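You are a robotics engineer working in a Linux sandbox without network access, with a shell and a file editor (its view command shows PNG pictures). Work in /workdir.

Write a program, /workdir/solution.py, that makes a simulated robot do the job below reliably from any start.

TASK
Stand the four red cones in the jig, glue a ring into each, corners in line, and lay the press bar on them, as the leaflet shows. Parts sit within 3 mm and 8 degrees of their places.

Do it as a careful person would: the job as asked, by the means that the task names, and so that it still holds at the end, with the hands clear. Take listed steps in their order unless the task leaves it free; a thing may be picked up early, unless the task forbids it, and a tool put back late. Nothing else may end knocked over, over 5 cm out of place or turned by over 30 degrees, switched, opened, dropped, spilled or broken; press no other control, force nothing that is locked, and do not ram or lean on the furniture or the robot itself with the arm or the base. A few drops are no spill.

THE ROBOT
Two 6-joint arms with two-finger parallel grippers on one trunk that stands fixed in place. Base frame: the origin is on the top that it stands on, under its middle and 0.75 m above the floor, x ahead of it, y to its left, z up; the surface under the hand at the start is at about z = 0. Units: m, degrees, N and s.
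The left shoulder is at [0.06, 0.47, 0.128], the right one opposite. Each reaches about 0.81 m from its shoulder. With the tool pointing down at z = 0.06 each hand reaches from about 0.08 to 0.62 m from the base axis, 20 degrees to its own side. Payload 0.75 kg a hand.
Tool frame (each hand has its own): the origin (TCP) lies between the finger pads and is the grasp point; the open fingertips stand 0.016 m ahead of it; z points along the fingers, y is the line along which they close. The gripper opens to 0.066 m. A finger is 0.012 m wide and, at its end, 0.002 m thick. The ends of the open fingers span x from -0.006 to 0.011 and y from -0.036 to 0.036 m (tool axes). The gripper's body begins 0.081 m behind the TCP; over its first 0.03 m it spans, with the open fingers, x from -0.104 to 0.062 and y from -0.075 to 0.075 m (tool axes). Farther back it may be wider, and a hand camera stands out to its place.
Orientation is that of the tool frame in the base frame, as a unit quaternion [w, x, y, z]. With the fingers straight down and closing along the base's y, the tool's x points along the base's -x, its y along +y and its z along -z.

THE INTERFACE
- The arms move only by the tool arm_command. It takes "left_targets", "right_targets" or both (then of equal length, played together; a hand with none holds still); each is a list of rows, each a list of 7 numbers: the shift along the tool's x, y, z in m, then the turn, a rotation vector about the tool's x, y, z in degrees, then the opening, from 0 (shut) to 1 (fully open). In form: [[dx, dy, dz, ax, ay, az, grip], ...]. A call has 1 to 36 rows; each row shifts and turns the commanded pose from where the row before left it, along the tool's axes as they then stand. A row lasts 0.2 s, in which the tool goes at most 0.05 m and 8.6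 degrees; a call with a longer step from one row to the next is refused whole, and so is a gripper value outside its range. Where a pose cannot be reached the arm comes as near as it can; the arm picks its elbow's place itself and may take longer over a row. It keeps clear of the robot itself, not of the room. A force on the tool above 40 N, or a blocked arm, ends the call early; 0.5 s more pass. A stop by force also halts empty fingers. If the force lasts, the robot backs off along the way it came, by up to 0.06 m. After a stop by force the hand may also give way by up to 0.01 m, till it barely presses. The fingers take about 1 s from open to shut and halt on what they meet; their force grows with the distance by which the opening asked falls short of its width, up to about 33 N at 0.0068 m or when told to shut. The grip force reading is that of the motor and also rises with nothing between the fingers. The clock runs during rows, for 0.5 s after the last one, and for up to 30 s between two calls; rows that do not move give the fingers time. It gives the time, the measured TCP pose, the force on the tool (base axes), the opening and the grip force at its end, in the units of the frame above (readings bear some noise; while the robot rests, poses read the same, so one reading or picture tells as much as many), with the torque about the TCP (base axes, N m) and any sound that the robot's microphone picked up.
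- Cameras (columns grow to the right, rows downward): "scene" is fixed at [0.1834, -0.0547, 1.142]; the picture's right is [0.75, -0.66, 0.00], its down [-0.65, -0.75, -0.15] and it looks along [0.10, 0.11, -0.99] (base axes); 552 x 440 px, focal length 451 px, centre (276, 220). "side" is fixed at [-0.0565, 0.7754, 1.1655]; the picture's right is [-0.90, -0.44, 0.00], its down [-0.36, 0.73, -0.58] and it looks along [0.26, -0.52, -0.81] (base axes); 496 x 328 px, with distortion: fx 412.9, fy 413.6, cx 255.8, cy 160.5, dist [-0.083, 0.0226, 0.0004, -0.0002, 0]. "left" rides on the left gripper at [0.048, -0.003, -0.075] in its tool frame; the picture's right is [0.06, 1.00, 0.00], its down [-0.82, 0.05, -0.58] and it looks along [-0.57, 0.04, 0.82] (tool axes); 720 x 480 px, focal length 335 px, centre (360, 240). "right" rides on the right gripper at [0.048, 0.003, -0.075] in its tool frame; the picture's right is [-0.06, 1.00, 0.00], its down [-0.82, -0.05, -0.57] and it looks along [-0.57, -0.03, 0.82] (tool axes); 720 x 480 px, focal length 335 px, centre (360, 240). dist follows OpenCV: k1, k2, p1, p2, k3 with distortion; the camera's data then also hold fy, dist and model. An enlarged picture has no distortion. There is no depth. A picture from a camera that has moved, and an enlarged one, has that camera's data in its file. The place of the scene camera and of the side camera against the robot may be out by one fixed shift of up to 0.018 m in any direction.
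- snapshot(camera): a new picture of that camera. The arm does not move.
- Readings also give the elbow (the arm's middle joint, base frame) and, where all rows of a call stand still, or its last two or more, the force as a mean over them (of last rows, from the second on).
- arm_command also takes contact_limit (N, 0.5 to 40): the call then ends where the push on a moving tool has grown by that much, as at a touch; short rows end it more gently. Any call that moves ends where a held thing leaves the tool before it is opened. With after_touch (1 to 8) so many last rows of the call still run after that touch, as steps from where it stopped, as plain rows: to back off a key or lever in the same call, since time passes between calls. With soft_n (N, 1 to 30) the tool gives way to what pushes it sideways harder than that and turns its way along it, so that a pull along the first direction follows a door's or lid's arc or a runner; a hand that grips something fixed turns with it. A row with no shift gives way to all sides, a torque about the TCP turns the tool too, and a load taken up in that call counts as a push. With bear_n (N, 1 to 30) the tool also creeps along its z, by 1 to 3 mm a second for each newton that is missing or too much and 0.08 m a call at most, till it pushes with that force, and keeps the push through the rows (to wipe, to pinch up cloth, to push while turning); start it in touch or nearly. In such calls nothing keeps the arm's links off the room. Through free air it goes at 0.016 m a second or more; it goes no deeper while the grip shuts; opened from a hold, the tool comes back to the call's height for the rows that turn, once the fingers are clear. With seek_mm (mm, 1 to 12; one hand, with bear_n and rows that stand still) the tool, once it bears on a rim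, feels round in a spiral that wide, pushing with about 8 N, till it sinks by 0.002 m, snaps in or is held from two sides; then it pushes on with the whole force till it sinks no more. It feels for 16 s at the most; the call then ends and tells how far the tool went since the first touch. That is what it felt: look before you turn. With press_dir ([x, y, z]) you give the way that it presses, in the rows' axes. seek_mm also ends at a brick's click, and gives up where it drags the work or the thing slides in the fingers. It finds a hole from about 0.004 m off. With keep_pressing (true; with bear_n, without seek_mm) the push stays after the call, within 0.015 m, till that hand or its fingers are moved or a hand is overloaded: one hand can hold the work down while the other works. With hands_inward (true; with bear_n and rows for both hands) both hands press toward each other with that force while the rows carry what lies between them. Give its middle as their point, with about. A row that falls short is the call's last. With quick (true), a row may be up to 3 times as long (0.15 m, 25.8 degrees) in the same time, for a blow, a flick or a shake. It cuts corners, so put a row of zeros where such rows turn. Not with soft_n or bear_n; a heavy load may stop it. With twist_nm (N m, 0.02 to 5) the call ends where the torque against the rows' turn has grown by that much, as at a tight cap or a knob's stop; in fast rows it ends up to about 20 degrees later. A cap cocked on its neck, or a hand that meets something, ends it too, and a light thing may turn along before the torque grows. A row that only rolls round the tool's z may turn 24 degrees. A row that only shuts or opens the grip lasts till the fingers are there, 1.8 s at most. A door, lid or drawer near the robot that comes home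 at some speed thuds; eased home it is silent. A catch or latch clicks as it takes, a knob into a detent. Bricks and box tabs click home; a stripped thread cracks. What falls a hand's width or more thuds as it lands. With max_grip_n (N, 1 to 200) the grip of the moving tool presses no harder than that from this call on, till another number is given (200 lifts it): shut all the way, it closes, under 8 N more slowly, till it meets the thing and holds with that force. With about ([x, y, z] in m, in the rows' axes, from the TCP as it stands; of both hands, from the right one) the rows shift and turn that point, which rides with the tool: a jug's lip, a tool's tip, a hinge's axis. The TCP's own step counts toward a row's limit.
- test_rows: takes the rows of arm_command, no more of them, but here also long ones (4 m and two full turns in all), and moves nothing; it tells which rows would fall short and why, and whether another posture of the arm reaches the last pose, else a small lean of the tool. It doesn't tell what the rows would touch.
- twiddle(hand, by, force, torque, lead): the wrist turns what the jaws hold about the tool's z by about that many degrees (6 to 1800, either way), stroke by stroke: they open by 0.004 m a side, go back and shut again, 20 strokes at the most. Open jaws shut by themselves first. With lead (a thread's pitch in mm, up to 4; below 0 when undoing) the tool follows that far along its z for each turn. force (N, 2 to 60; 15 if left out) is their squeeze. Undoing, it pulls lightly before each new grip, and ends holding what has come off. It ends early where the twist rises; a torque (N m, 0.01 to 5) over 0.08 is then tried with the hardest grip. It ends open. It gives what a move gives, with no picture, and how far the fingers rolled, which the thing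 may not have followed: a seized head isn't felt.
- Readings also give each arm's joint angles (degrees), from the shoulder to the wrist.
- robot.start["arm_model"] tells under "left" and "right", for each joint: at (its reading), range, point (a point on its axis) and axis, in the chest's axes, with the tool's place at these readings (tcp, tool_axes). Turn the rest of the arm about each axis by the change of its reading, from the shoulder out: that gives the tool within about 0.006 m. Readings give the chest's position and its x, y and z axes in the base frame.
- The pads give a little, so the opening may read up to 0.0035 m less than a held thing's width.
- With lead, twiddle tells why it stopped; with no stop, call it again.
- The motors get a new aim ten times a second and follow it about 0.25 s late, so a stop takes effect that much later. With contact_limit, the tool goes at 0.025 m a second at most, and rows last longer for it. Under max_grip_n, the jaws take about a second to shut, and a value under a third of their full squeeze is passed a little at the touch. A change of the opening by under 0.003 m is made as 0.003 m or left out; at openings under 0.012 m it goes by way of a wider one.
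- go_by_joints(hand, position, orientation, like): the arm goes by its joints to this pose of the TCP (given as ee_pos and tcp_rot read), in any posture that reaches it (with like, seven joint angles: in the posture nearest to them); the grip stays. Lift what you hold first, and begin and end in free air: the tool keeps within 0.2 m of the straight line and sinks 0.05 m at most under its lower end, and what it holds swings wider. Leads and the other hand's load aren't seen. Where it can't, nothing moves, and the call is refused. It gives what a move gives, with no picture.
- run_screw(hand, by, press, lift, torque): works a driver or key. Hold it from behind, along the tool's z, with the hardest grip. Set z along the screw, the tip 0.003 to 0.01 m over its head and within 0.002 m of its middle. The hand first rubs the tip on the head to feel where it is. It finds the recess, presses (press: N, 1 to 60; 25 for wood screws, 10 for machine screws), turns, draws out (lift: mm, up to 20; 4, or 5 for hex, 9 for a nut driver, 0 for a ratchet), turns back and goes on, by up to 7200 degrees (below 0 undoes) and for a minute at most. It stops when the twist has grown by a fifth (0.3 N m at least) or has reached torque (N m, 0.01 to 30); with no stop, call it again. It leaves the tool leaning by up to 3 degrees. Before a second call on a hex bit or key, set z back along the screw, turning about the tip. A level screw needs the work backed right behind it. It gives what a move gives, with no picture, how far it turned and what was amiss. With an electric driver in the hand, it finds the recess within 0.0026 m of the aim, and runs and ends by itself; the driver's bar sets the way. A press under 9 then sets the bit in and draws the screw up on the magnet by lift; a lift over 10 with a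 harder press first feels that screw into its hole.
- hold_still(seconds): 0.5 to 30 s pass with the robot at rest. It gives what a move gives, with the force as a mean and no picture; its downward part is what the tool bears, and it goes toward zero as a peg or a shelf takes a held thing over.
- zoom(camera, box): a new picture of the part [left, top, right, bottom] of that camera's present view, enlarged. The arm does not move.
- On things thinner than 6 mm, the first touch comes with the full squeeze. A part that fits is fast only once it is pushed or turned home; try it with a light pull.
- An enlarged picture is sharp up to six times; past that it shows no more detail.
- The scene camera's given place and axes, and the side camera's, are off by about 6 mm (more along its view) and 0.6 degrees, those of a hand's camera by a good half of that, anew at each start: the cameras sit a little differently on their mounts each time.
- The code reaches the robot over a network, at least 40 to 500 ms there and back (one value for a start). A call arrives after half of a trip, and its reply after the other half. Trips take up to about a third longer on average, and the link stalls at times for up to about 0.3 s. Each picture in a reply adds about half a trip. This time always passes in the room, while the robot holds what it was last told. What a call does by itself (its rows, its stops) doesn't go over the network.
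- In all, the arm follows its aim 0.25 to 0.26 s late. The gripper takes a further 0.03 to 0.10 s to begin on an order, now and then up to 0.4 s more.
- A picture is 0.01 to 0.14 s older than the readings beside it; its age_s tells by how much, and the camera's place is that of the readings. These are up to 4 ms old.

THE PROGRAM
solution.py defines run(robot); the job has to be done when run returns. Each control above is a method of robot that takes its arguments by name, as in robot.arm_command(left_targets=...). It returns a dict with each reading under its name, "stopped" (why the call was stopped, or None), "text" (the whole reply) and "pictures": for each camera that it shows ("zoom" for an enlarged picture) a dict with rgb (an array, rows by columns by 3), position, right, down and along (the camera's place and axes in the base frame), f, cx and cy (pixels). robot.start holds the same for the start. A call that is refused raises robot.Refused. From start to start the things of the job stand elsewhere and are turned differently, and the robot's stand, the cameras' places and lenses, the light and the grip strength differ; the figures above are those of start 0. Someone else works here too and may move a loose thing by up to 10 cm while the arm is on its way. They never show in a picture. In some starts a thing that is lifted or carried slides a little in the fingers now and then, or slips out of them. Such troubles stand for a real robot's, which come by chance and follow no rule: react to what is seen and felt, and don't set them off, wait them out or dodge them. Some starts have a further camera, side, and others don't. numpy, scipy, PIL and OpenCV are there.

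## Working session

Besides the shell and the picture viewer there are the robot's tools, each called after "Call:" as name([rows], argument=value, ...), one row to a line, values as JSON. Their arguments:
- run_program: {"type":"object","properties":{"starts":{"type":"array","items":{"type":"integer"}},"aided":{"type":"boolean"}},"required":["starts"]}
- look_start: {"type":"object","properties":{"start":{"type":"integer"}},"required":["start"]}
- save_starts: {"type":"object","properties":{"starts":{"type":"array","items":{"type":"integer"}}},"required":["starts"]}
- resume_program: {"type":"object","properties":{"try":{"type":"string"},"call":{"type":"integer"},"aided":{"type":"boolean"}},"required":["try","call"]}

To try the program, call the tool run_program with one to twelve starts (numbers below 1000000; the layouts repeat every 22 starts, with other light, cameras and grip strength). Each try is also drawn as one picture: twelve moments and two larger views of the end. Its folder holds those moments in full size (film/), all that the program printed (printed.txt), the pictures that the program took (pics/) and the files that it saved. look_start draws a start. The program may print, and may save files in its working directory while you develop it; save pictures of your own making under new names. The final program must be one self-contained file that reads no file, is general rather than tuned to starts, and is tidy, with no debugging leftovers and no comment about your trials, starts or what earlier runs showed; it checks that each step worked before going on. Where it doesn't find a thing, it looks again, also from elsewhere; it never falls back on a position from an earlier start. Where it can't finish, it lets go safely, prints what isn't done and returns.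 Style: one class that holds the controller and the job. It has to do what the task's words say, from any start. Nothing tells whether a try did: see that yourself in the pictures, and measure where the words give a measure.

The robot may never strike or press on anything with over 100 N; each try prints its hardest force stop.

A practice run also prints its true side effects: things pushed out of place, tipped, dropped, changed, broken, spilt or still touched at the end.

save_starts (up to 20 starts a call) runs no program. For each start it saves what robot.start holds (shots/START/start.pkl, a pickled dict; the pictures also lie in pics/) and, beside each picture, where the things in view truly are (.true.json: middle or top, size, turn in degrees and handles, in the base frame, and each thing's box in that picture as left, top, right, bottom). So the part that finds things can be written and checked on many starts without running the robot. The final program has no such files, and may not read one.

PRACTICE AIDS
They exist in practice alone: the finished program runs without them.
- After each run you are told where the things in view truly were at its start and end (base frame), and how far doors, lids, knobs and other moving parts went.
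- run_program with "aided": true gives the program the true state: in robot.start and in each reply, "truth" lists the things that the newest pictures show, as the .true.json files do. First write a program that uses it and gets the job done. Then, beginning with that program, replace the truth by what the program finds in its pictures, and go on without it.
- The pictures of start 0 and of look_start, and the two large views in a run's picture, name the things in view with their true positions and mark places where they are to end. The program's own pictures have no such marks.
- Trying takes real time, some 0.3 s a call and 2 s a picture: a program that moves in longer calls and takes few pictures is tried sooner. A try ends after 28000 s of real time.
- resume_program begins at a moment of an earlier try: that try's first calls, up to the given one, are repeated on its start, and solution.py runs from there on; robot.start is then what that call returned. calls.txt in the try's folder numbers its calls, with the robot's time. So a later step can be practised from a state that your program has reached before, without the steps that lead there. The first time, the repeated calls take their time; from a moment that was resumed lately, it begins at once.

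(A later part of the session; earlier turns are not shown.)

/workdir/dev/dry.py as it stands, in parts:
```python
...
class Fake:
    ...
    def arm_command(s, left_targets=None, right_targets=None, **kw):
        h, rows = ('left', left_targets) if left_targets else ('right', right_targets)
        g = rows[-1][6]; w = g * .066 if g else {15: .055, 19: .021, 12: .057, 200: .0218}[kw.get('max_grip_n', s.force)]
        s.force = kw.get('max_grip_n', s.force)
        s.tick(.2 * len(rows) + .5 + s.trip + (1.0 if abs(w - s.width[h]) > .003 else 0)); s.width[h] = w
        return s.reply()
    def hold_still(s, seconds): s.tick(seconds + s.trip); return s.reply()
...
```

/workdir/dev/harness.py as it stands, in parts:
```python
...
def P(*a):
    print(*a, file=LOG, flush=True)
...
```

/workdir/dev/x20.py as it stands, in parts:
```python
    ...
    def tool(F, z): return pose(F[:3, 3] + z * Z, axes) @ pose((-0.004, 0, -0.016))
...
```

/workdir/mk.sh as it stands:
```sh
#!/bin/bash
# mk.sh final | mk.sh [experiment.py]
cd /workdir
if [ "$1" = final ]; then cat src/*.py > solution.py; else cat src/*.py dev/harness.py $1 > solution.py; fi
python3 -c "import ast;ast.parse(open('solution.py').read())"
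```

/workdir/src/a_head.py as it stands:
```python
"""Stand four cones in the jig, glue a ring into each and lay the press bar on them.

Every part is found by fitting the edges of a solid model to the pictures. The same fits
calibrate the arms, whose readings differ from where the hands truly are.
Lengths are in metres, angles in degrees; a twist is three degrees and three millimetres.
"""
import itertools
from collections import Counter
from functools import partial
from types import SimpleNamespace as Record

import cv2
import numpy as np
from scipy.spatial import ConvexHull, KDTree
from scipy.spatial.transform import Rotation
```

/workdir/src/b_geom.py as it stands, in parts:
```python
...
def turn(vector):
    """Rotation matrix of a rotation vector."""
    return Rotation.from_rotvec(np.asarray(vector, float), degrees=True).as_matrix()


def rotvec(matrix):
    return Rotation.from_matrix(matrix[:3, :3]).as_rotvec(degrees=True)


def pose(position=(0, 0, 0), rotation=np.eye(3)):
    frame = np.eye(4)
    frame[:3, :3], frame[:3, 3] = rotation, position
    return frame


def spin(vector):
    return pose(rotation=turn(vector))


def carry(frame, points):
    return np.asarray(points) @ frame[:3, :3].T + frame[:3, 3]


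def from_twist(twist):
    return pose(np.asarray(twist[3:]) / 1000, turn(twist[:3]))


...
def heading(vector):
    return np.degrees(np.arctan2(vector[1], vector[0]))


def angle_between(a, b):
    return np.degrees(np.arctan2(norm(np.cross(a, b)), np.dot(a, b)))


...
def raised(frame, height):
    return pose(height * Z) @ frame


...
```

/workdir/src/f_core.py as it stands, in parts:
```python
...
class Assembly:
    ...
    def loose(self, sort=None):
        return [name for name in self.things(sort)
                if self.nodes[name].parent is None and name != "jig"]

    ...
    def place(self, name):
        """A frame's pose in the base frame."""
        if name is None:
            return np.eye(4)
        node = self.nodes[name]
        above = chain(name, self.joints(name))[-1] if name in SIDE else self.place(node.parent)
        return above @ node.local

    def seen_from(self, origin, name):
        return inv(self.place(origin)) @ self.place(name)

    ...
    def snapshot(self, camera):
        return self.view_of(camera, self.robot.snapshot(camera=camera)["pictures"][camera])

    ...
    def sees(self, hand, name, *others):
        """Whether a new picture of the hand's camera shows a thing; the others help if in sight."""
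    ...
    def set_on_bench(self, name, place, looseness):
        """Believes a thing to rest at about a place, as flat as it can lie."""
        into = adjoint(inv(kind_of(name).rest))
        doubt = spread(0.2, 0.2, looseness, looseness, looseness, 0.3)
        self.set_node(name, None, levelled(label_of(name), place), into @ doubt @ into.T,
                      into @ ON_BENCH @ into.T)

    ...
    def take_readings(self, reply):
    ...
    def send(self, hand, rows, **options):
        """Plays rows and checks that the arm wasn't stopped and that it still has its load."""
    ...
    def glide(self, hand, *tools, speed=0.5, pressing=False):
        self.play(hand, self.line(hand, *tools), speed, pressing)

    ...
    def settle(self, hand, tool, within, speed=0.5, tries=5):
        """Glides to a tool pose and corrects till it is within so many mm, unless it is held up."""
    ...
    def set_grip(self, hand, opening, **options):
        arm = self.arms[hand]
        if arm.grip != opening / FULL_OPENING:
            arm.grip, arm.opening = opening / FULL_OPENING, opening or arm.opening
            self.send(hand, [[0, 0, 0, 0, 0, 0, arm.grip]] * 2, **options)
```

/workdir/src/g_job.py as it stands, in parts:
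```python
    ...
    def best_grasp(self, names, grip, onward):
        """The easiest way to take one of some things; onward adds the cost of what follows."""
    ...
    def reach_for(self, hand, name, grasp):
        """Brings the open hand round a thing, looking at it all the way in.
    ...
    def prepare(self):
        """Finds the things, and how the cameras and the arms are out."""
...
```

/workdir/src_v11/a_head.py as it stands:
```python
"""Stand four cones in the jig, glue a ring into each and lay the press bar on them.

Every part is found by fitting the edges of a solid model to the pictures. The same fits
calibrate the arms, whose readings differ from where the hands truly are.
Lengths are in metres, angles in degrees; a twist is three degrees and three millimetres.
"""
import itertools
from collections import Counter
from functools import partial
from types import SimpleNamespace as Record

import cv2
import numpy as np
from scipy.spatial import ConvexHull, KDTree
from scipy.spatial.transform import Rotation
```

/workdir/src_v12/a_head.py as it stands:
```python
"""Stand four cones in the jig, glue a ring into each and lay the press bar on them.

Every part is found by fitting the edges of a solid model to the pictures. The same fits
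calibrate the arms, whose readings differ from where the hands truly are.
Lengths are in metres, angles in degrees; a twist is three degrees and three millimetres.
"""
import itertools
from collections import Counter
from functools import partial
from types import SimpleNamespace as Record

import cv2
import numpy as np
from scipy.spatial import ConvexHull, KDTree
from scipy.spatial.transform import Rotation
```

```bash
cd /workdir && cat > dev/landstat2.py <<'EOF'
import glob, re, sys, numpy as np
exec(open('src/a_head.py').read() + open('src/b_geom.py').read())
rows = []
def nums(s): return [float(x) for x in re.findall(r'-?\d+\.?\d*(?:e-?\d+)?', s)]
for f in sorted(glob.glob('runs/0*_start*/log.txt')):
    if not 30 <= int(f[5:8]) <= 60: continue
    at = loc = None; armed = False
    for l in open(f):
        if ' AT ring' in l:
            b = re.findall(r'\[([^\]]*)\]', l); at = nums(b[1]), nums(b[2]); F = nums(b[3])
        if ' fit ' in l and ' ring ' in l and 'local [' in l and not armed:
            v = nums(l.split('local')[1].split(']')[0])
            if v[5] < 60: loc = v; hand = l.split()[3]
        if 'grip' in l and 'max_grip_n\': 12' in l: w = nums(l.split('}')[1])
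        if 'AGE' in l and 'needed 0' in l: armed = True
        if ' SEAT ring' in l and at and armed:
            s = nums(re.findall(r'\[([^\]]*)\]', l)[1]); armed = False
            T = from_twist(np.array(loc)); c = carry(T, [0, 0, .0152]) * 1e3; ax = T[:3, 2]
            yaw = min((angle_between(T[:3, :3] @ turn(k * Z)[:, 0], Y) for k in range(0, 360, 60)))
            if s[5] < 10: rows.append((f[5:-8] + ' ' + hand, *c, np.degrees(np.arctan2(ax[0], -ax[2])), np.degrees(np.arcsin(ax[1])), yaw, w[0] * 1e3, w[1], at[0][2], np.hypot(*s[:2]), abs(s[2]), np.hypot(*s[3:5])))
d = np.array([r[1:] for r in rows]); np.set_printoptions(precision=1, suppress=True, linewidth=200)
print('x y z slant roll yaw w force h | tilt yaw off'); print(np.percentile(d, [0, 10, 50, 90, 100], axis=0))
for k in np.argsort(-d[:, -1] - d[:, -3])[:14]: print(rows[k][0], d[k])
EOF
python3 dev/landstat2.py
cat > solution.py <<'EOF'
import time, random
def run(robot):
    time.sleep(random.SystemRandom().random() * 0.3)
    robot.arm_command(right_targets=[[0, 0, 0, 0, 0, 0, 0]], max_grip_n=22)
    q = robot.arm_command(right_targets=[[0, 0, 0, 0, 0, 0, 1.0]] * 2)
    r = robot.snapshot(camera='right')
    print(q['right_gripper_width'], [(x['centre'], x['yaw'], x['tilt']) for x in r['truth'] if ('ring' in x['name'] or 'cone' in x['name']) and abs(x['centre'][1] + .03) < .03])
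EOF
```

```text
x y z slant roll yaw w force h | tilt yaw off
[[  1.7  -0.9   6.6 -44.1  -1.3   0.   56.8   8.8   2.5   0.    0.    0. ]
 [  3.6  -0.6   9.1 -29.6  -0.4   0.1  57.    9.5   7.7   0.3   0.    0.2]
 [  4.7  -0.3  10.8 -14.3   0.1   0.3  57.1  10.1  10.    0.7   0.3   0.6]
 [  6.3  -0.1  13.4  15.6   0.4   0.7  57.2  11.9  11.9   1.6   1.2   1.1]
 [  9.9   0.3  18.2  35.4   1.3   1.6  57.3  13.3  19.7  10.4   6.5   6.4]]
060_start94 right [  5.   -0.1  10.4 -14.2   0.2   0.2  57.1  10.   11.5  10.4   2.1   6.4]
057_start68 right [  4.4  -0.3  11.3 -14.7   0.4   0.4  57.1   9.8   9.4   5.1   0.7   0.9]
060_start96 right [  4.3  -0.2  10.7 -14.5  -0.2   0.4  57.   10.    8.2   5.    0.3   0.9]
046_start50 right [ 3.6 -0.4  7.2 15.3  0.2  0.2 57.1 10.2 14.7  0.7  6.5  4.6]
060_start93 right [  6.7  -0.3  11.5 -14.4  -0.6   0.6  57.   12.1   9.1   2.9   1.9   1.8]
041_start29 right [  7.6  -0.3  15.9 -44.1  -0.    1.1  57.1  11.    4.3   3.4   0.8   0.9]
056_start55 right [  3.9  -0.3  10.6 -14.3   0.3   0.3  57.1   9.7  11.    2.9   0.3   1. ]
044_start39 right [  4.7  -0.2  10.6 -41.3   0.4   0.8  57.    9.6  10.9   3.3   0.2   0.4]
058_start80 right [  5.1  -0.2  15.7 -13.2   0.    0.1  57.1  10.9  10.3   2.4   0.2   1.1]
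057_start73 right [  5.1  -0.3   9.6 -13.8   0.2   0.3  57.   12.7  11.1   2.7   1.2   0.7]
044_start30 right [  5.4  -0.3  16.2 -14.   -0.2   0.2  57.1  12.6   2.5   2.1   0.    1.3]
044_start11 right [  4.   -0.8  15.9 -15.4  -0.7   0.8  57.   12.6   5.7   1.2   0.1   2. ]
060_start89 right [  8.3  -0.4  14.5 -27.2   0.1   0.2  57.1  10.1  10.    1.8   0.3   1.4]
060_start90 right [  5.6  -0.4   9.8 -14.8   0.3   0.3  57.2   9.8  10.9   2.6   1.9   0.4]
```

Call:
resume_program(try="060_start94", call=213, aided=true)

```text
start 94: the program ran to its end; ended at 452 s after 3 calls; force stops 0; side effects: jig cone is still touched; picture: runs/073_start94/film.png
truly, at the start (base frame, m): red cone middle [0.27, 0.234, 0.018], turned 95.0 degrees; cream ring middle [0.082, -0.274, 0.008], turned -137.0 degrees; red cone middle [0.27, 0.346, 0.018], turned 86.0 degrees; cream ring middle [0.525, -0.454, 0.008], turned 98.0 degrees; red cone middle [0.4, 0.236, 0.018], turned 84.0 degrees; cream ring middle [0.346, -0.396, 0.008], turned 36.0 degrees; red cone middle [0.4, 0.344, 0.018], turned 93.0 degrees; cream ring middle [0.182, -0.186, 0.008], turned -79.0 degrees; press bar middle [0.428, -0.056, 0.024], turned -94.0 degrees; brown roof middle [0.323, 0.706, 0.05], turned -60.0 degrees; gel glue bottle middle [0.538, -0.293, 0.054], turned -105.0 degrees; grey battlement middle [0.228, 0.725, 0.029], turned -90.0 degrees
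truly, at the end (base frame, m): red cone middle [0.283, -0.03, 0.068], turned -30.0 degrees; cream ring middle [0.082, -0.274, 0.008], turned -137.0 degrees; red cone middle [0.283, -0.13, 0.067], turned -30.0 degrees; cream ring middle [0.283, 0.071, 0.109], turned 150.0 degrees; red cone middle [0.283, 0.07, 0.067], turned 90.0 degrees; cream ring middle [0.284, -0.03, 0.109], turned 91.0 degrees; red cone middle [0.283, -0.23, 0.067], turned 31.0 degrees; cream ring middle [0.182, -0.186, 0.008], turned -79.0 degrees; press bar middle [0.428, -0.056, 0.024], turned -94.0 degrees; leaflet middle [0.607, -0.019, 0.133], turned -95.0 degrees; gel glue bottle middle [0.542, -0.292, 0.054], turned -109.0 degrees; brown roof middle [0.323, 0.706, 0.05], turned -60.0 degrees; grey battlement middle [0.228, 0.725, 0.029], turned -90.0 degrees
0.066 [([0.283, -0.03, 0.068], -30.0, 1), ([0.284, -0.03, 0.109], 91.0, 1)]
```

Call:
resume_program(try="060_start94", call=213, aided=true)

```text
start 94: the program ran to its end; ended at 452 s after 3 calls; force stops 0; side effects: jig cone is still touched; picture: runs/074_start94/film.png
truly, at the start (base frame, m): red cone middle [0.27, 0.234, 0.018], turned 95.0 degrees; cream ring middle [0.082, -0.274, 0.008], turned -137.0 degrees; red cone middle [0.27, 0.346, 0.018], turned 86.0 degrees; cream ring middle [0.525, -0.454, 0.008], turned 98.0 degrees; red cone middle [0.4, 0.236, 0.018], turned 84.0 degrees; cream ring middle [0.346, -0.396, 0.008], turned 36.0 degrees; red cone middle [0.4, 0.344, 0.018], turned 93.0 degrees; cream ring middle [0.182, -0.186, 0.008], turned -79.0 degrees; press bar middle [0.428, -0.056, 0.024], turned -94.0 degrees; brown roof middle [0.323, 0.706, 0.05], turned -60.0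 degrees; gel glue bottle middle [0.538, -0.293, 0.054], turned -105.0 degrees; grey battlement middle [0.228, 0.725, 0.029], turned -90.0 degrees
truly, at the end (base frame, m): red cone middle [0.283, -0.03, 0.068], turned -30.0 degrees; cream ring middle [0.082, -0.274, 0.008], turned -137.0 degrees; red cone middle [0.283, -0.13, 0.067], turned -30.0 degrees; cream ring middle [0.283, 0.071, 0.109], turned 150.0 degrees; red cone middle [0.283, 0.07, 0.067], turned 90.0 degrees; cream ring middle [0.284, -0.03, 0.109], turned 90.0 degrees; red cone middle [0.283, -0.23, 0.067], turned 31.0 degrees; cream ring middle [0.182, -0.186, 0.008], turned -79.0 degrees; press bar middle [0.428, -0.056, 0.024], turned -94.0 degrees; leaflet middle [0.607, -0.019, 0.133], turned -95.0 degrees; gel glue bottle middle [0.542, -0.292, 0.054], turned -109.0 degrees; brown roof middle [0.323, 0.706, 0.05], turned -60.0 degrees; grey battlement middle [0.228, 0.725, 0.029], turned -90.0 degrees
0.066 [([0.283, -0.03, 0.068], -30.0, 1), ([0.284, -0.03, 0.109], 90.0, 1)]
```

```bash
cd /workdir && cat > dev/x22.py <<'EOF'
def main(job):
    job.take_readings(job.robot.hold_still(seconds=0.5))
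    job.prepare()
    grip = GRIPS['ring']
    for _ in range(5):
        hand, name, grasp = job.best_grasp(job.loose('ring'), grip, lambda *a: 0)
        if job.reach_for(hand, name, grasp): break
    alike = [spin(yaw * Z) @ grasp for _, yaw in grip.turns]
    home = job.place(name).copy()
    for i in range(45):
        force = (12, 20, 200)[i % 3]
        job.set_grip(hand, 0, max_grip_n=force); w = job.arms[hand].width; f = job.robot.last[hand + '_finger_force']
        held = job.seen_from(hand, name); before = job.place(name).copy()
        job.glide(hand, raised(job.place(hand), 0.016), speed=0.5)
        expected = job.place(hand) @ held
        job.set_grip(hand, 0.066)
        job.set_on_bench(name, expected, 4)
        if not job.sees(hand, name): P('LOST'); break
        now = job.place(name); tool = job.place(hand)
        c = now[:3, 3] + (expected[2, 3] + 0.0152) * Z
        y = (inv(tool) @ np.r_[c, 1])[1]
        yaw = (heading(now[:, 0]) - heading(tool[:, 1]) + 30) % 60 - 30
        P('DROP', hand, force, f'{f:.1f} {w * 1e3:.1f} h {expected[2, 3] * 1e3:.1f} rim', *(carry(held, [0, 0, .0152]) * 1e3).round(1), f'y {y * 1e3:.2f} yaw {yaw:.1f} d', *((now - expected)[:2, 3] * 1e3).round(1))
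        g = min(alike, key=lambda g: norm(rotvec(inv(tool) @ now @ g)))
        job.settle(hand, now @ g, 2, tries=2)
EOF
./mk.sh dev/x22.py
```

```text
(no output)
```

Call:
run_program(starts=[94,68,96,50,93,55,73,90])

```text
start 94: the program ran to its end; ended at 377 s after 286 calls; force stops 0; side effects: none; picture: runs/075_start94/film.png
truly, at the start (base frame, m): red cone middle [0.27, 0.234, 0.018], turned 95.0 degrees; cream ring middle [0.082, -0.274, 0.008], turned -137.0 degrees; red cone middle [0.27, 0.346, 0.018], turned 86.0 degrees; cream ring middle [0.525, -0.454, 0.008], turned 98.0 degrees; red cone middle [0.4, 0.236, 0.018], turned 84.0 degrees; cream ring middle [0.346, -0.396, 0.008], turned 36.0 degrees; red cone middle [0.4, 0.344, 0.018], turned 93.0 degrees; cream ring middle [0.182, -0.186, 0.008], turned -79.0 degrees; press bar middle [0.428, -0.056, 0.024], turned -94.0 degrees; brown roof middle [0.323, 0.706, 0.05], turned -60.0 degrees; gel glue bottle middle [0.538, -0.293, 0.054], turned -105.0 degrees; grey battlement middle [0.228, 0.725, 0.029], turned -90.0 degrees
truly, at the end (base frame, m): red cone middle [0.27, 0.234, 0.018], turned 95.0 degrees; cream ring middle [0.082, -0.274, 0.008], turned -137.0 degrees; red cone middle [0.27, 0.346, 0.018], turned 86.0 degrees; cream ring middle [0.525, -0.454, 0.008], turned 98.0 degrees; red cone middle [0.4, 0.236, 0.018], turned 84.0 degrees; cream ring middle [0.255, -0.427, 0.008], turned 40.0 degrees; red cone middle [0.4, 0.344, 0.018], turned 93.0 degrees; cream ring middle [0.182, -0.186, 0.008], turned -79.0 degrees; press bar middle [0.428, -0.056, 0.024], turned -94.0 degrees; gel glue bottle middle [0.538, -0.293, 0.054], turned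 -105.0 degrees; brown roof middle [0.323, 0.706, 0.05], turned -60.0 degrees; grey battlement middle [0.228, 0.725, 0.029], turned -90.0 degrees

start 68: the program ran to its end; ended at 298 s after 282 calls; force stops 0; side effects: jig ring is still touched; picture: runs/075_start68/film.png
truly, at the start (base frame, m): red cone middle [0.27, 0.284, 0.018], turned 95.0 degrees; cream ring middle [0.206, -0.421, 0.008], turned 2.0 degrees; red cone middle [0.27, 0.396, 0.018], turned 86.0 degrees; cream ring middle [0.283, -0.504, 0.008], turned 176.0 degrees; red cone middle [0.4, 0.286, 0.018], turned 84.0 degrees; cream ring middle [0.14, -0.294, 0.008], turned -39.0 degrees; red cone middle [0.4, 0.394, 0.018], turned 93.0 degrees; cream ring middle [0.308, -0.352, 0.008], turned -145.0 degrees; press bar middle [0.404, -0.023, 0.024], turned 90.0 degrees; gel glue bottle middle [0.435, -0.333, 0.054], turned -107.0 degrees; brown roof middle [0.323, 0.756, 0.05], turned -60.0 degrees
truly, at the end (base frame, m): red cone middle [0.27, 0.284, 0.018], turned 95.0 degrees; cream ring middle [0.206, -0.42, 0.008], turned 2.0 degrees; red cone middle [0.27, 0.396, 0.018], turned 86.0 degrees; cream ring middle [0.207, -0.487, 0.008], turned 176.0 degrees; red cone middle [0.4, 0.286, 0.018], turned 84.0 degrees; cream ring middle [0.14, -0.294, 0.008], turned -39.0 degrees; red cone middle [0.4, 0.394, 0.018], turned 93.0 degrees; cream ring middle [0.308, -0.352, 0.008], turned -145.0 degrees; press bar middle [0.404, -0.023, 0.024], turned 90.0 degrees; gel glue bottle middle [0.435, -0.333, 0.054], turned -107.0 degrees

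start 96: the program ran to its end; ended at 182 s after 157 calls; force stops 0; side effects: none; picture: runs/075_start96/film.png
truly, at the start (base frame, m): red cone middle [0.27, 0.284, 0.018], turned 95.0 degrees; cream ring middle [0.05, -0.282, 0.008], turned 156.0 degrees; red cone middle [0.27, 0.396, 0.018], turned 86.0 degrees; cream ring middle [0.186, -0.378, 0.008], turned 74.0 degrees; red cone middle [0.4, 0.286, 0.018], turned 84.0 degrees; cream ring middle [0.083, -0.131, 0.008], turned 151.0 degrees; red cone middle [0.4, 0.394, 0.018], turned 93.0 degrees; cream ring middle [0.522, -0.343, 0.008], turned 0.0 degrees; press bar middle [0.409, -0.02, 0.024], turned -99.0 degrees; gel glue bottle middle [0.364, -0.342, 0.054], turned -78.0 degrees
truly, at the end (base frame, m): red cone middle [0.27, 0.284, 0.018], turned 95.0 degrees; cream ring middle [0.05, -0.282, 0.008], turned 156.0 degrees; red cone middle [0.27, 0.396, 0.018], turned 86.0 degrees; cream ring middle [0.168, -0.387, 0.008], turned 71.0 degrees; red cone middle [0.4, 0.286, 0.018], turned 84.0 degrees; cream ring middle [0.083, -0.131, 0.008], turned 151.0 degrees; red cone middle [0.4, 0.394, 0.018], turned 93.0 degrees; cream ring middle [0.522, -0.343, 0.008], turned 0.0 degrees; press bar middle [0.409, -0.02, 0.024], turned -99.0 degrees; gel glue bottle middle [0.364, -0.342, 0.054], turned -78.0 degrees

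    super().play(hand, path, speed, pressing)
    ~~~~~~~~~~~~^^^^^^^^^^^^^^^^^^^^^^^^^^^^^
  File "solution.py", line 1436, in play
    self.send(hand, rows[first:first + 36])
    ~~~~~~~~~^^^^^^^^^^^^^^^^^^^^^^^^^^^^^^
  File "solution.py", line 1399, in send
    raise RuntimeError(f"the {hand} arm was stopped: {stopped or 'out of reach'}")
RuntimeError: the right arm was stopped: out of reach

start 50: the program ran to its end; ended at 308 s after 285 calls; force stops 0; side effects: none; picture: runs/075_start50/film.png
truly, at the start (base frame, m): red cone middle [0.27, 0.234, 0.018], turned 95.0 degrees; cream ring middle [0.082, -0.274, 0.008], turned -137.0 degrees; red cone middle [0.27, 0.346, 0.018], turned 86.0 degrees; cream ring middle [0.525, -0.454, 0.008], turned 98.0 degrees; red cone middle [0.4, 0.236, 0.018], turned 84.0 degrees; cream ring middle [0.346, -0.396, 0.008], turned 36.0 degrees; red cone middle [0.4, 0.344, 0.018], turned 93.0 degrees; cream ring middle [0.182, -0.186, 0.008], turned -79.0 degrees; press bar middle [0.428, -0.056, 0.024], turned -94.0 degrees; gel glue bottle middle [0.538, -0.293, 0.054], turned -105.0 degrees; brown roof middle [0.323, 0.706, 0.05], turned -60.0 degrees; grey battlement middle [0.228, 0.725, 0.029], turned -90.0 degrees
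truly, at the end (base frame, m): red cone middle [0.27, 0.234, 0.018], turned 95.0 degrees; cream ring middle [0.082, -0.274, 0.008], turned -137.0 degrees; red cone middle [0.27, 0.346, 0.018], turned 86.0 degrees; cream ring middle [0.525, -0.454, 0.008], turned 98.0 degrees; red cone middle [0.4, 0.236, 0.018], turned 84.0 degrees; cream ring middle [0.252, -0.445, 0.008], turned 37.0 degrees; red cone middle [0.4, 0.344, 0.018], turned 93.0 degrees; cream ring middle [0.182, -0.186, 0.008], turned -79.0 degrees; press bar middle [0.428, -0.056, 0.024], turned -94.0 degrees; gel glue bottle middle [0.538, -0.293, 0.054], turned -105.0 degrees; brown roof middle [0.323, 0.706, 0.05], turned -60.0 degrees; grey battlement middle [0.228, 0.725, 0.029], turned -90.0 degrees

start 93: the program ran to its end; ended at 320 s after 278 calls; force stops 0; side effects: none; picture: runs/075_start93/film.png
truly, at the start (base frame, m): red cone middle [0.27, 0.284, 0.018], turned 95.0 degrees; cream ring middle [0.442, -0.372, 0.008], turned -110.0 degrees; red cone middle [0.27, 0.396, 0.018], turned 86.0 degrees; cream ring middle [0.137, -0.335, 0.008], turned 98.0 degrees; red cone middle [0.4, 0.286, 0.018], turned 84.0 degrees; cream ring middle [0.255, -0.361, 0.008], turned -62.0 degrees; red cone middle [0.4, 0.394, 0.018], turned 93.0 degrees; cream ring middle [0.35, -0.548, 0.008], turned -20.0 degrees; press bar middle [0.421, -0.013, 0.024], turned -90.0 degrees; gel glue bottle middle [0.4, -0.274, 0.054], turned -92.0 degrees
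truly, at the end (base frame, m): red cone middle [0.27, 0.284, 0.018], turned 95.0 degrees; cream ring middle [0.442, -0.372, 0.008], turned -110.0 degrees; red cone middle [0.27, 0.396, 0.018], turned 86.0 degrees; cream ring middle [0.137, -0.335, 0.008], turned 98.0 degrees; red cone middle [0.4, 0.286, 0.018], turned 84.0 degrees; cream ring middle [0.255, -0.361, 0.008], turned -62.0 degrees; red cone middle [0.4, 0.394, 0.018], turned 93.0 degrees; cream ring middle [0.273, -0.553, 0.008], turned -14.0 degrees; press bar middle [0.421, -0.013, 0.024], turned -90.0 degrees; gel glue bottle middle [0.4, -0.274, 0.054], turned -92.0 degrees

start 55: the program ran to its end; ended at 375 s after 275 calls; force stops 0; side effects: none; picture: runs/075_start55/film.png
truly, at the start (base frame, m): red cone middle [0.27, 0.284, 0.018], turned 95.0 degrees; cream ring middle [0.175, 0.004, 0.008], turned -75.0 degrees; red cone middle [0.27, 0.396, 0.018], turned 86.0 degrees; cream ring middle [0.283, -0.444, 0.008], turned 128.0 degrees; red cone middle [0.4, 0.286, 0.018], turned 84.0 degrees; cream ring middle [0.434, -0.365, 0.008], turned 8.0 degrees; red cone middle [0.4, 0.394, 0.018], turned 93.0 degrees; cream ring middle [0.228, -0.336, 0.008], turned 105.0 degrees; press bar middle [0.398, -0.008, 0.024], turned -96.0 degrees; gel glue bottle middle [0.356, -0.274, 0.054], turned -108.0 degrees
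truly, at the end (base frame, m): red cone middle [0.27, 0.284, 0.018], turned 95.0 degrees; cream ring middle [0.175, 0.004, 0.008], turned -75.0 degrees; red cone middle [0.27, 0.396, 0.018], turned 86.0 degrees; cream ring middle [0.272, -0.456, 0.008], turned 129.0 degrees; red cone middle [0.4, 0.286, 0.018], turned 84.0 degrees; cream ring middle [0.486, -0.379, 0.008], turned 5.0 degrees; red cone middle [0.4, 0.394, 0.018], turned 93.0 degrees; cream ring middle [0.228, -0.336, 0.008], turned 105.0 degrees; press bar middle [0.398, -0.008, 0.024], turned -96.0 degrees; gel glue bottle middle [0.356, -0.274, 0.054], turned -108.0 degrees

start 73: the program ran to its end; ended at 295 s after 284 calls; force stops 0; side effects: none; picture: runs/075_start73/film.png
truly, at the start (base frame, m): red cone middle [0.22, 0.284, 0.018], turned 95.0 degrees; cream ring middle [0.48, -0.334, 0.008], turned -136.0 degrees; red cone middle [0.22, 0.396, 0.018], turned 86.0 degrees; cream ring middle [0.364, -0.354, 0.008], turned 49.0 degrees; red cone middle [0.35, 0.286, 0.018], turned 84.0 degrees; cream ring middle [0.163, -0.356, 0.008], turned -71.0 degrees; red cone middle [0.35, 0.394, 0.018], turned 93.0 degrees; cream ring middle [0.081, -0.122, 0.008], turned 34.0 degrees; press bar middle [0.347, -0.03, 0.024], turned -87.0 degrees; gel glue bottle middle [0.466, -0.22, 0.054], turned -53.0 degrees; leaflet middle [0.555, 0.04, 0.133], turned -89.0 degrees
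truly, at the end (base frame, m): red cone middle [0.22, 0.284, 0.018], turned 95.0 degrees; cream ring middle [0.48, -0.334, 0.008], turned -136.0 degrees; red cone middle [0.22, 0.396, 0.018], turned 86.0 degrees; cream ring middle [0.295, -0.426, 0.008], turned 51.0 degrees; red cone middle [0.35, 0.286, 0.018], turned 84.0 degrees; cream ring middle [0.163, -0.356, 0.008], turned -71.0 degrees; red cone middle [0.35, 0.394, 0.018], turned 93.0 degrees; cream ring middle [0.081, -0.122, 0.008], turned 34.0 degrees; press bar middle [0.347, -0.03, 0.024], turned -87.0 degrees; gel glue bottle middle [0.466, -0.22, 0.054], turned -53.0 degrees

start 90: the program ran to its end; ended at 196 s after 138 calls; force stops 0; side effects: jig ring is still touched; picture: runs/075_start90/film.png
truly, at the start (base frame, m): red cone middle [0.27, 0.284, 0.018], turned 95.0 degrees; cream ring middle [0.206, -0.421, 0.008], turned 2.0 degrees; red cone middle [0.27, 0.396, 0.018], turned 86.0 degrees; cream ring middle [0.283, -0.504, 0.008], turned 176.0 degrees; red cone middle [0.4, 0.286, 0.018], turned 84.0 degrees; cream ring middle [0.14, -0.294, 0.008], turned -39.0 degrees; red cone middle [0.4, 0.394, 0.018], turned 93.0 degrees; cream ring middle [0.308, -0.352, 0.008], turned -145.0 degrees; press bar middle [0.404, -0.023, 0.024], turned 90.0 degrees; gel glue bottle middle [0.435, -0.333, 0.054], turned -107.0 degrees; brown roof middle [0.323, 0.756, 0.05], turned -60.0 degrees
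truly, at the end (base frame, m): red cone middle [0.27, 0.284, 0.018], turned 95.0 degrees; cream ring middle [0.206, -0.421, 0.008], turned 2.0 degrees; red cone middle [0.27, 0.396, 0.018], turned 86.0 degrees; cream ring middle [0.26, -0.494, 0.018], turned -180.0 degrees; red cone middle [0.4, 0.286, 0.018], turned 84.0 degrees; cream ring middle [0.14, -0.294, 0.008], turned -39.0 degrees; red cone middle [0.4, 0.394, 0.018], turned 93.0 degrees; cream ring middle [0.308, -0.352, 0.008], turned -145.0 degrees; press bar middle [0.404, -0.023, 0.024], turned 90.0 degrees; gel glue bottle middle [0.435, -0.333, 0.054], turned -107.0 degrees
^
  File "solution.py", line 1436, in play
    self.send(hand, rows[first:first + 36])
    ~~~~~~~~~^^^^^^^^^^^^^^^^^^^^^^^^^^^^^^
  File "solution.py", line 1399, in send
    raise RuntimeError(f"the {hand} arm was stopped: {stopped or 'out of reach'}")
RuntimeError: the right arm was stopped: stopped in row 3 (right hand): the held thing left the tool; the commanded pose is now the measured one
```

```bash
cd /workdir && cat > dev/dropstat.py <<'EOF'
import glob, sys, numpy as np
np.set_printoptions(precision=2, suppress=True, linewidth=200)
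R = []
for f in sorted(glob.glob(f'runs/{sys.argv[1]}_start*/log.txt')):
    r = [l.split() for l in open(f) if l.startswith('DROP')]
    d = np.array([[float(x[k]) for k in (2, 3, 4, 6, 8, 9, 10, 12, 14, 16, 17)] for x in r])
    if not len(d): continue
    d[:, 7] -= np.median(d[:, 7]); d[:, 8] -= np.median(d[:, 8]); R.append(d)
    print(f[5:-8], len(d), ' '.join(f'{v:.1f}' for v in d[:, 7]))
d = np.vstack(R)
for F in sorted(set(d[:, 0])):
    m = d[d[:, 0] == F]; print(F, len(m), 'force', m[:, 1].mean().round(1), 'w', m[:, 2].mean().round(1), '|y|', np.percentile(abs(m[:, 7]), [50, 75, 90, 97, 100]), 'yaw', np.percentile(abs(m[:, 8]), [50, 90, 100]), 'd', np.percentile(np.hypot(m[:, 9], m[:, 10]), [50, 90, 100]))
print(d[np.argsort(-abs(d[:, 7]))[:12]])
EOF
python3 dev/dropstat.py 075; ./lg 075_start90 200 | tail -32 | head -14;  ./lg 075_start96 200 | tail -26 | head -10
```

```text
075_start50 45 -0.0 -0.0 -0.0 0.0 0.0 -0.2 -0.1 0.4 -0.0 0.0 0.1 -3.0 0.0 -0.0 0.1 0.7 -0.2 0.2 0.2 -0.4 0.2 0.4 0.1 0.3 -0.1 -0.1 -1.6 -0.6 1.2 -0.7 -0.2 0.2 0.0 0.3 -0.1 -0.5 0.1 -0.1 -0.0 -0.1 0.0 -0.0 0.0 0.7 0.2
075_start55 45 -0.2 -1.5 0.3 0.3 -0.1 -0.1 -0.1 -0.0 -3.9 1.3 -5.0 0.1 0.1 0.0 -0.1 0.0 -2.8 0.0 -0.8 0.0 0.2 1.4 2.1 -0.1 -0.0 -0.1 0.1 -0.1 0.0 0.0 0.5 -0.0 -0.3 0.5 -0.0 0.2 1.1 -0.1 -0.0 1.0 0.8 0.2 3.4 -0.1 -1.5
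075_start68 45 -0.2 0.1 0.5 -0.9 2.6 -0.1 0.0 -0.0 -0.3 -0.3 0.1 4.8 -0.7 -0.1 -0.1 -0.9 -0.1 -0.1 1.0 0.4 -0.1 1.0 -0.6 0.1 0.3 -0.3 0.2 -0.3 -0.2 0.1 -0.2 1.5 -6.9 2.5 0.4 0.3 3.6 -0.5 1.7 5.8 -0.1 1.0 0.3 0.0 0.2
075_start73 45 -1.0 -0.0 0.1 -0.3 0.4 -0.5 -0.3 -3.1 -3.5 0.8 1.8 -2.3 0.0 -7.6 2.7 -0.4 0.7 0.1 0.2 0.3 0.1 0.1 0.5 -7.2 0.0 0.0 -3.4 0.2 -2.5 0.1 -0.1 -0.0 -0.8 -1.8 -1.6 8.9 2.0 -3.4 0.3 3.3 0.2 -1.0 0.9 -0.1 -0.1
075_start90 18 -0.1 -0.1 0.6 -0.0 -0.0 -4.6 -0.2 1.0 -0.7 0.0 -0.8 0.7 1.1 10.1 -1.5 0.0 0.5 3.8
075_start93 45 0.5 0.7 0.1 -0.9 0.1 -0.4 0.2 -0.7 0.3 -0.7 -2.1 0.1 4.5 -0.8 0.0 -1.5 0.6 0.6 0.5 -0.6 1.4 -0.2 -0.1 -0.2 -1.4 -0.9 0.1 -2.0 0.2 -0.5 -0.1 -0.3 -0.1 0.7 1.7 0.6 -0.4 0.1 -3.1 1.1 0.6 0.2 -8.8 3.7 -6.7
075_start94 45 2.5 -0.2 -0.2 0.1 0.4 0.0 0.1 -0.2 -0.1 0.1 -0.1 -0.1 0.0 0.1 -0.1 -1.1 -1.3 0.1 0.0 3.0 0.2 -2.7 -0.1 -0.0 0.8 -0.1 0.2 -0.1 0.2 -0.1 -0.1 0.1 1.1 0.2 -0.1 0.8 0.1 -0.3 0.0 -0.1 -0.5 0.1 0.0 -0.7 0.4
075_start96 24 -0.4 0.0 0.3 -0.9 -0.1 0.2 -0.2 0.2 1.3 -1.6 -1.6 1.7 0.3 -4.7 0.5 2.0 1.1 -0.0 -0.1 -4.2 2.1 -0.5 2.4 -0.1
12.0 104 force 10.7 w 56.7 |y| [0.3  0.94 1.98 3.61 8.75] yaw [0.15 0.54 1.7 ] d [0.98 3.46 9.83]
20.0 104 force 18.4 w 56.8 |y| [ 0.25  0.83  2.58  4.63 10.13] yaw [0.1 0.5 1.5] d [1.02 4.61 7.92]
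200.0 104 force 28.8 w 56.2 |y| [0.21 0.8  3.03 6.5  8.93] yaw [0.1  0.77 1.7 ] d [0.95 4.21 9.03]
[[ 20.    18.6   56.8   17.9    4.8   -0.2    8.2   10.13   0.35   0.5    7.9 ]
 [200.    25.6   56.8   15.1    6.     0.1    8.6    8.93  -0.5   -9.     0.7 ]
 [ 12.    12.6   57.    14.5    4.2    0.    11.4   -8.75   0.1   -5.8   -5.9 ]
 [ 20.    17.5   56.8   16.8    3.7    1.2    8.2   -7.61   1.3    3.2   -7.2 ]
 [200.    26.    56.8   14.6    5.5    0.9    9.2   -7.16   0.1    3.3   -7.9 ]
 [200.    33.4   56.4   15.     4.6    0.8    9.3   -6.88  -0.2   -0.6   -6.7 ]
 [200.    21.    56.7   16.1    5.9   -0.6    9.3   -6.67   0.     1.9   -6.1 ]
 [ 12.    10.6   57.1   14.6    4.6   -1.1   11.4    5.81   1.7   -5.5    6.3 ]
 [ 20.    17.1   56.9   16.5    5.2    0.9    7.8   -5.01   0.2    1.    -4.7 ]
 [200.    33.1   56.4   14.4    4.9   -1.3    9.1    4.75  -1.2    2.3    4.9 ]
 [ 20.    17.7   57.    16.6    4.7    0.7    9.3   -4.67   1.45   0.8   -4.1 ]
 [200.    32.4   56.6   15.     5.     0.1    9.3   -4.62   1.45  -1.2   -3.9 ]]
[131 183s] grip right 0 {'max_grip_n': 200} 0.0566 33.1
[132 185s] r q [-10. -16. 146. 0. 50. -10.] dq [-0. -2.8 -1.5 -0. 4.3 0.] e [0.06 0.03 0.34 -0.04 -0.28 0.21] flip [0 0 -1 0 1 0] mm [-1.4 0.4 -1.5] w 56.6
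[133 186s] grip right 0.066 {} 0.0659 0.0
[134 186s] fit right ring 4 sh 0.93 n 147 odd 2 d [0. -0. 1.4 4. 4.2 -0.1] local 
DROP right 200 33.1 56.6 h 14.5 rim 4.0 -1.8 10.5 y 3.26 yaw 1.1 d 1.2 4.8
[135 188s] r q [-9. -12. 147. -0. 46. -10.] dq [1.3 3.1 1.1 -0.5 -4. 0.5] e [-0.25 0.38 -0.33 -0.09 0.23 0.21] flip [0 1 1 -1 -1 1] mm [0.6 -1.3 -0.1] w 65.9
[136 192s] grip right 0 {'max_grip_n': 12} 0.0334 9.8
 STOP stopped in row 3 (right hand): the held thing left the tool; the commanded pose is now the measured one | time_s: 193.9 / left_ee_pos: [0.2874, 0.4662, 0.3864] / left_tcp_rot: [0.085, 0.006, 0.9
Traceback (most recent call last):
 File "solution.py", line 2235, in run
 try: main(job)
 ~~~~^^^^^
 File "solution.py", line 2252, in main
 job.glide(hand, raised(job.place(hand), 0.016), speed=0.5)
 File "solution.py", line 2235, in run
 try: main(job)
 ~~~~^^^^^
 File "solution.py", line 2263, in main
 job.settle(hand, now @ g, 2, tries=2)
 ~~~~~~~~~~^^^^^^^^^^^^^^^^^^^^^^^^^^^
 File "solution.py", line 1487, in settle
 self.glide(hand, tool, speed=speed)
 ~~~~~~~~~~^^^^^^^^^^^^^^^^^^^^^^^^^
 File "solution.py", line 2210, in glide
```

```bash
cd /workdir && cat > dev/x22.py <<'EOF'
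def main(job):
    job.take_readings(job.robot.hold_still(seconds=0.5))
    job.prepare()
    grip = GRIPS['ring']
    for _ in range(5):
        hand, name, grasp = job.best_grasp(job.loose('ring'), grip, lambda *a: 0)
        if job.reach_for(hand, name, grasp): break
    alike = [spin(yaw * Z) @ grasp for _, yaw in grip.turns]
    arm = job.arms[hand]; home = job.place(name)[:3, 3].copy()
    for i in range(55):
        way = i % 5
        job.set_grip(hand, 0, max_grip_n=12); w = arm.width; f = job.robot.last[hand + '_finger_force']
        if w < 0.05: P('MISSED', way); job.set_grip(hand, 0.066); break
        held = job.seen_from(hand, name)
        back = (home - job.place(name)[:3, 3]) * [1, 1, 0]
        job.glide(hand, pose(back * (norm(back) > 0.01)) @ raised(job.place(hand), 0.016), speed=0.5)
        expected = job.place(hand) @ held
        if way == 1: job.send(hand, [[0, 0, 0, 0, 0, 0, 0]], max_grip_n=3); f = job.robot.last[hand + '_finger_force']
        if way == 2: arm.grip = 1.0; job.send(hand, [[0, 0, 0, 0, 0, 0, 1.0]], quick=True, max_grip_n=200)
        if way == 4: job.send(hand, [[0, 0, 0, 0, 0, 0, 0.0615 / 0.066]])
        job.set_grip(hand, 0.066)
        job.set_on_bench(name, expected, 4)
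        if not job.sees(hand, name): P('LOST'); break
        now = job.place(name); tool = job.place(hand)
        c = now[:3, 3] + (expected[2, 3] + 0.0152) * Z
        y = (inv(tool) @ np.r_[c, 1])[1]
        yaw = (heading(now[:, 0]) - heading(tool[:, 1]) + 30) % 60 - 30
        P('DROP', hand, way, f'{f:.1f} {w * 1e3:.1f} h {expected[2, 3] * 1e3:.1f} rim', *(carry(held, [0, 0, .0152]) * 1e3).round(1), f'y {y * 1e3:.2f} yaw {yaw:.1f} d', *((now - expected)[:2, 3] * 1e3).round(1))
        g = min(alike, key=lambda g: norm(rotvec(inv(tool) @ now @ g)))
        goal = raised(now @ g, 0.003 * (way == 2))
        if abs(y) > 0.002: job.settle(hand, raised(goal, 0.016), 2, tries=2)
        job.settle(hand, goal, 2, tries=2)
EOF
./mk.sh dev/x22.py
```

```text
(no output)
```

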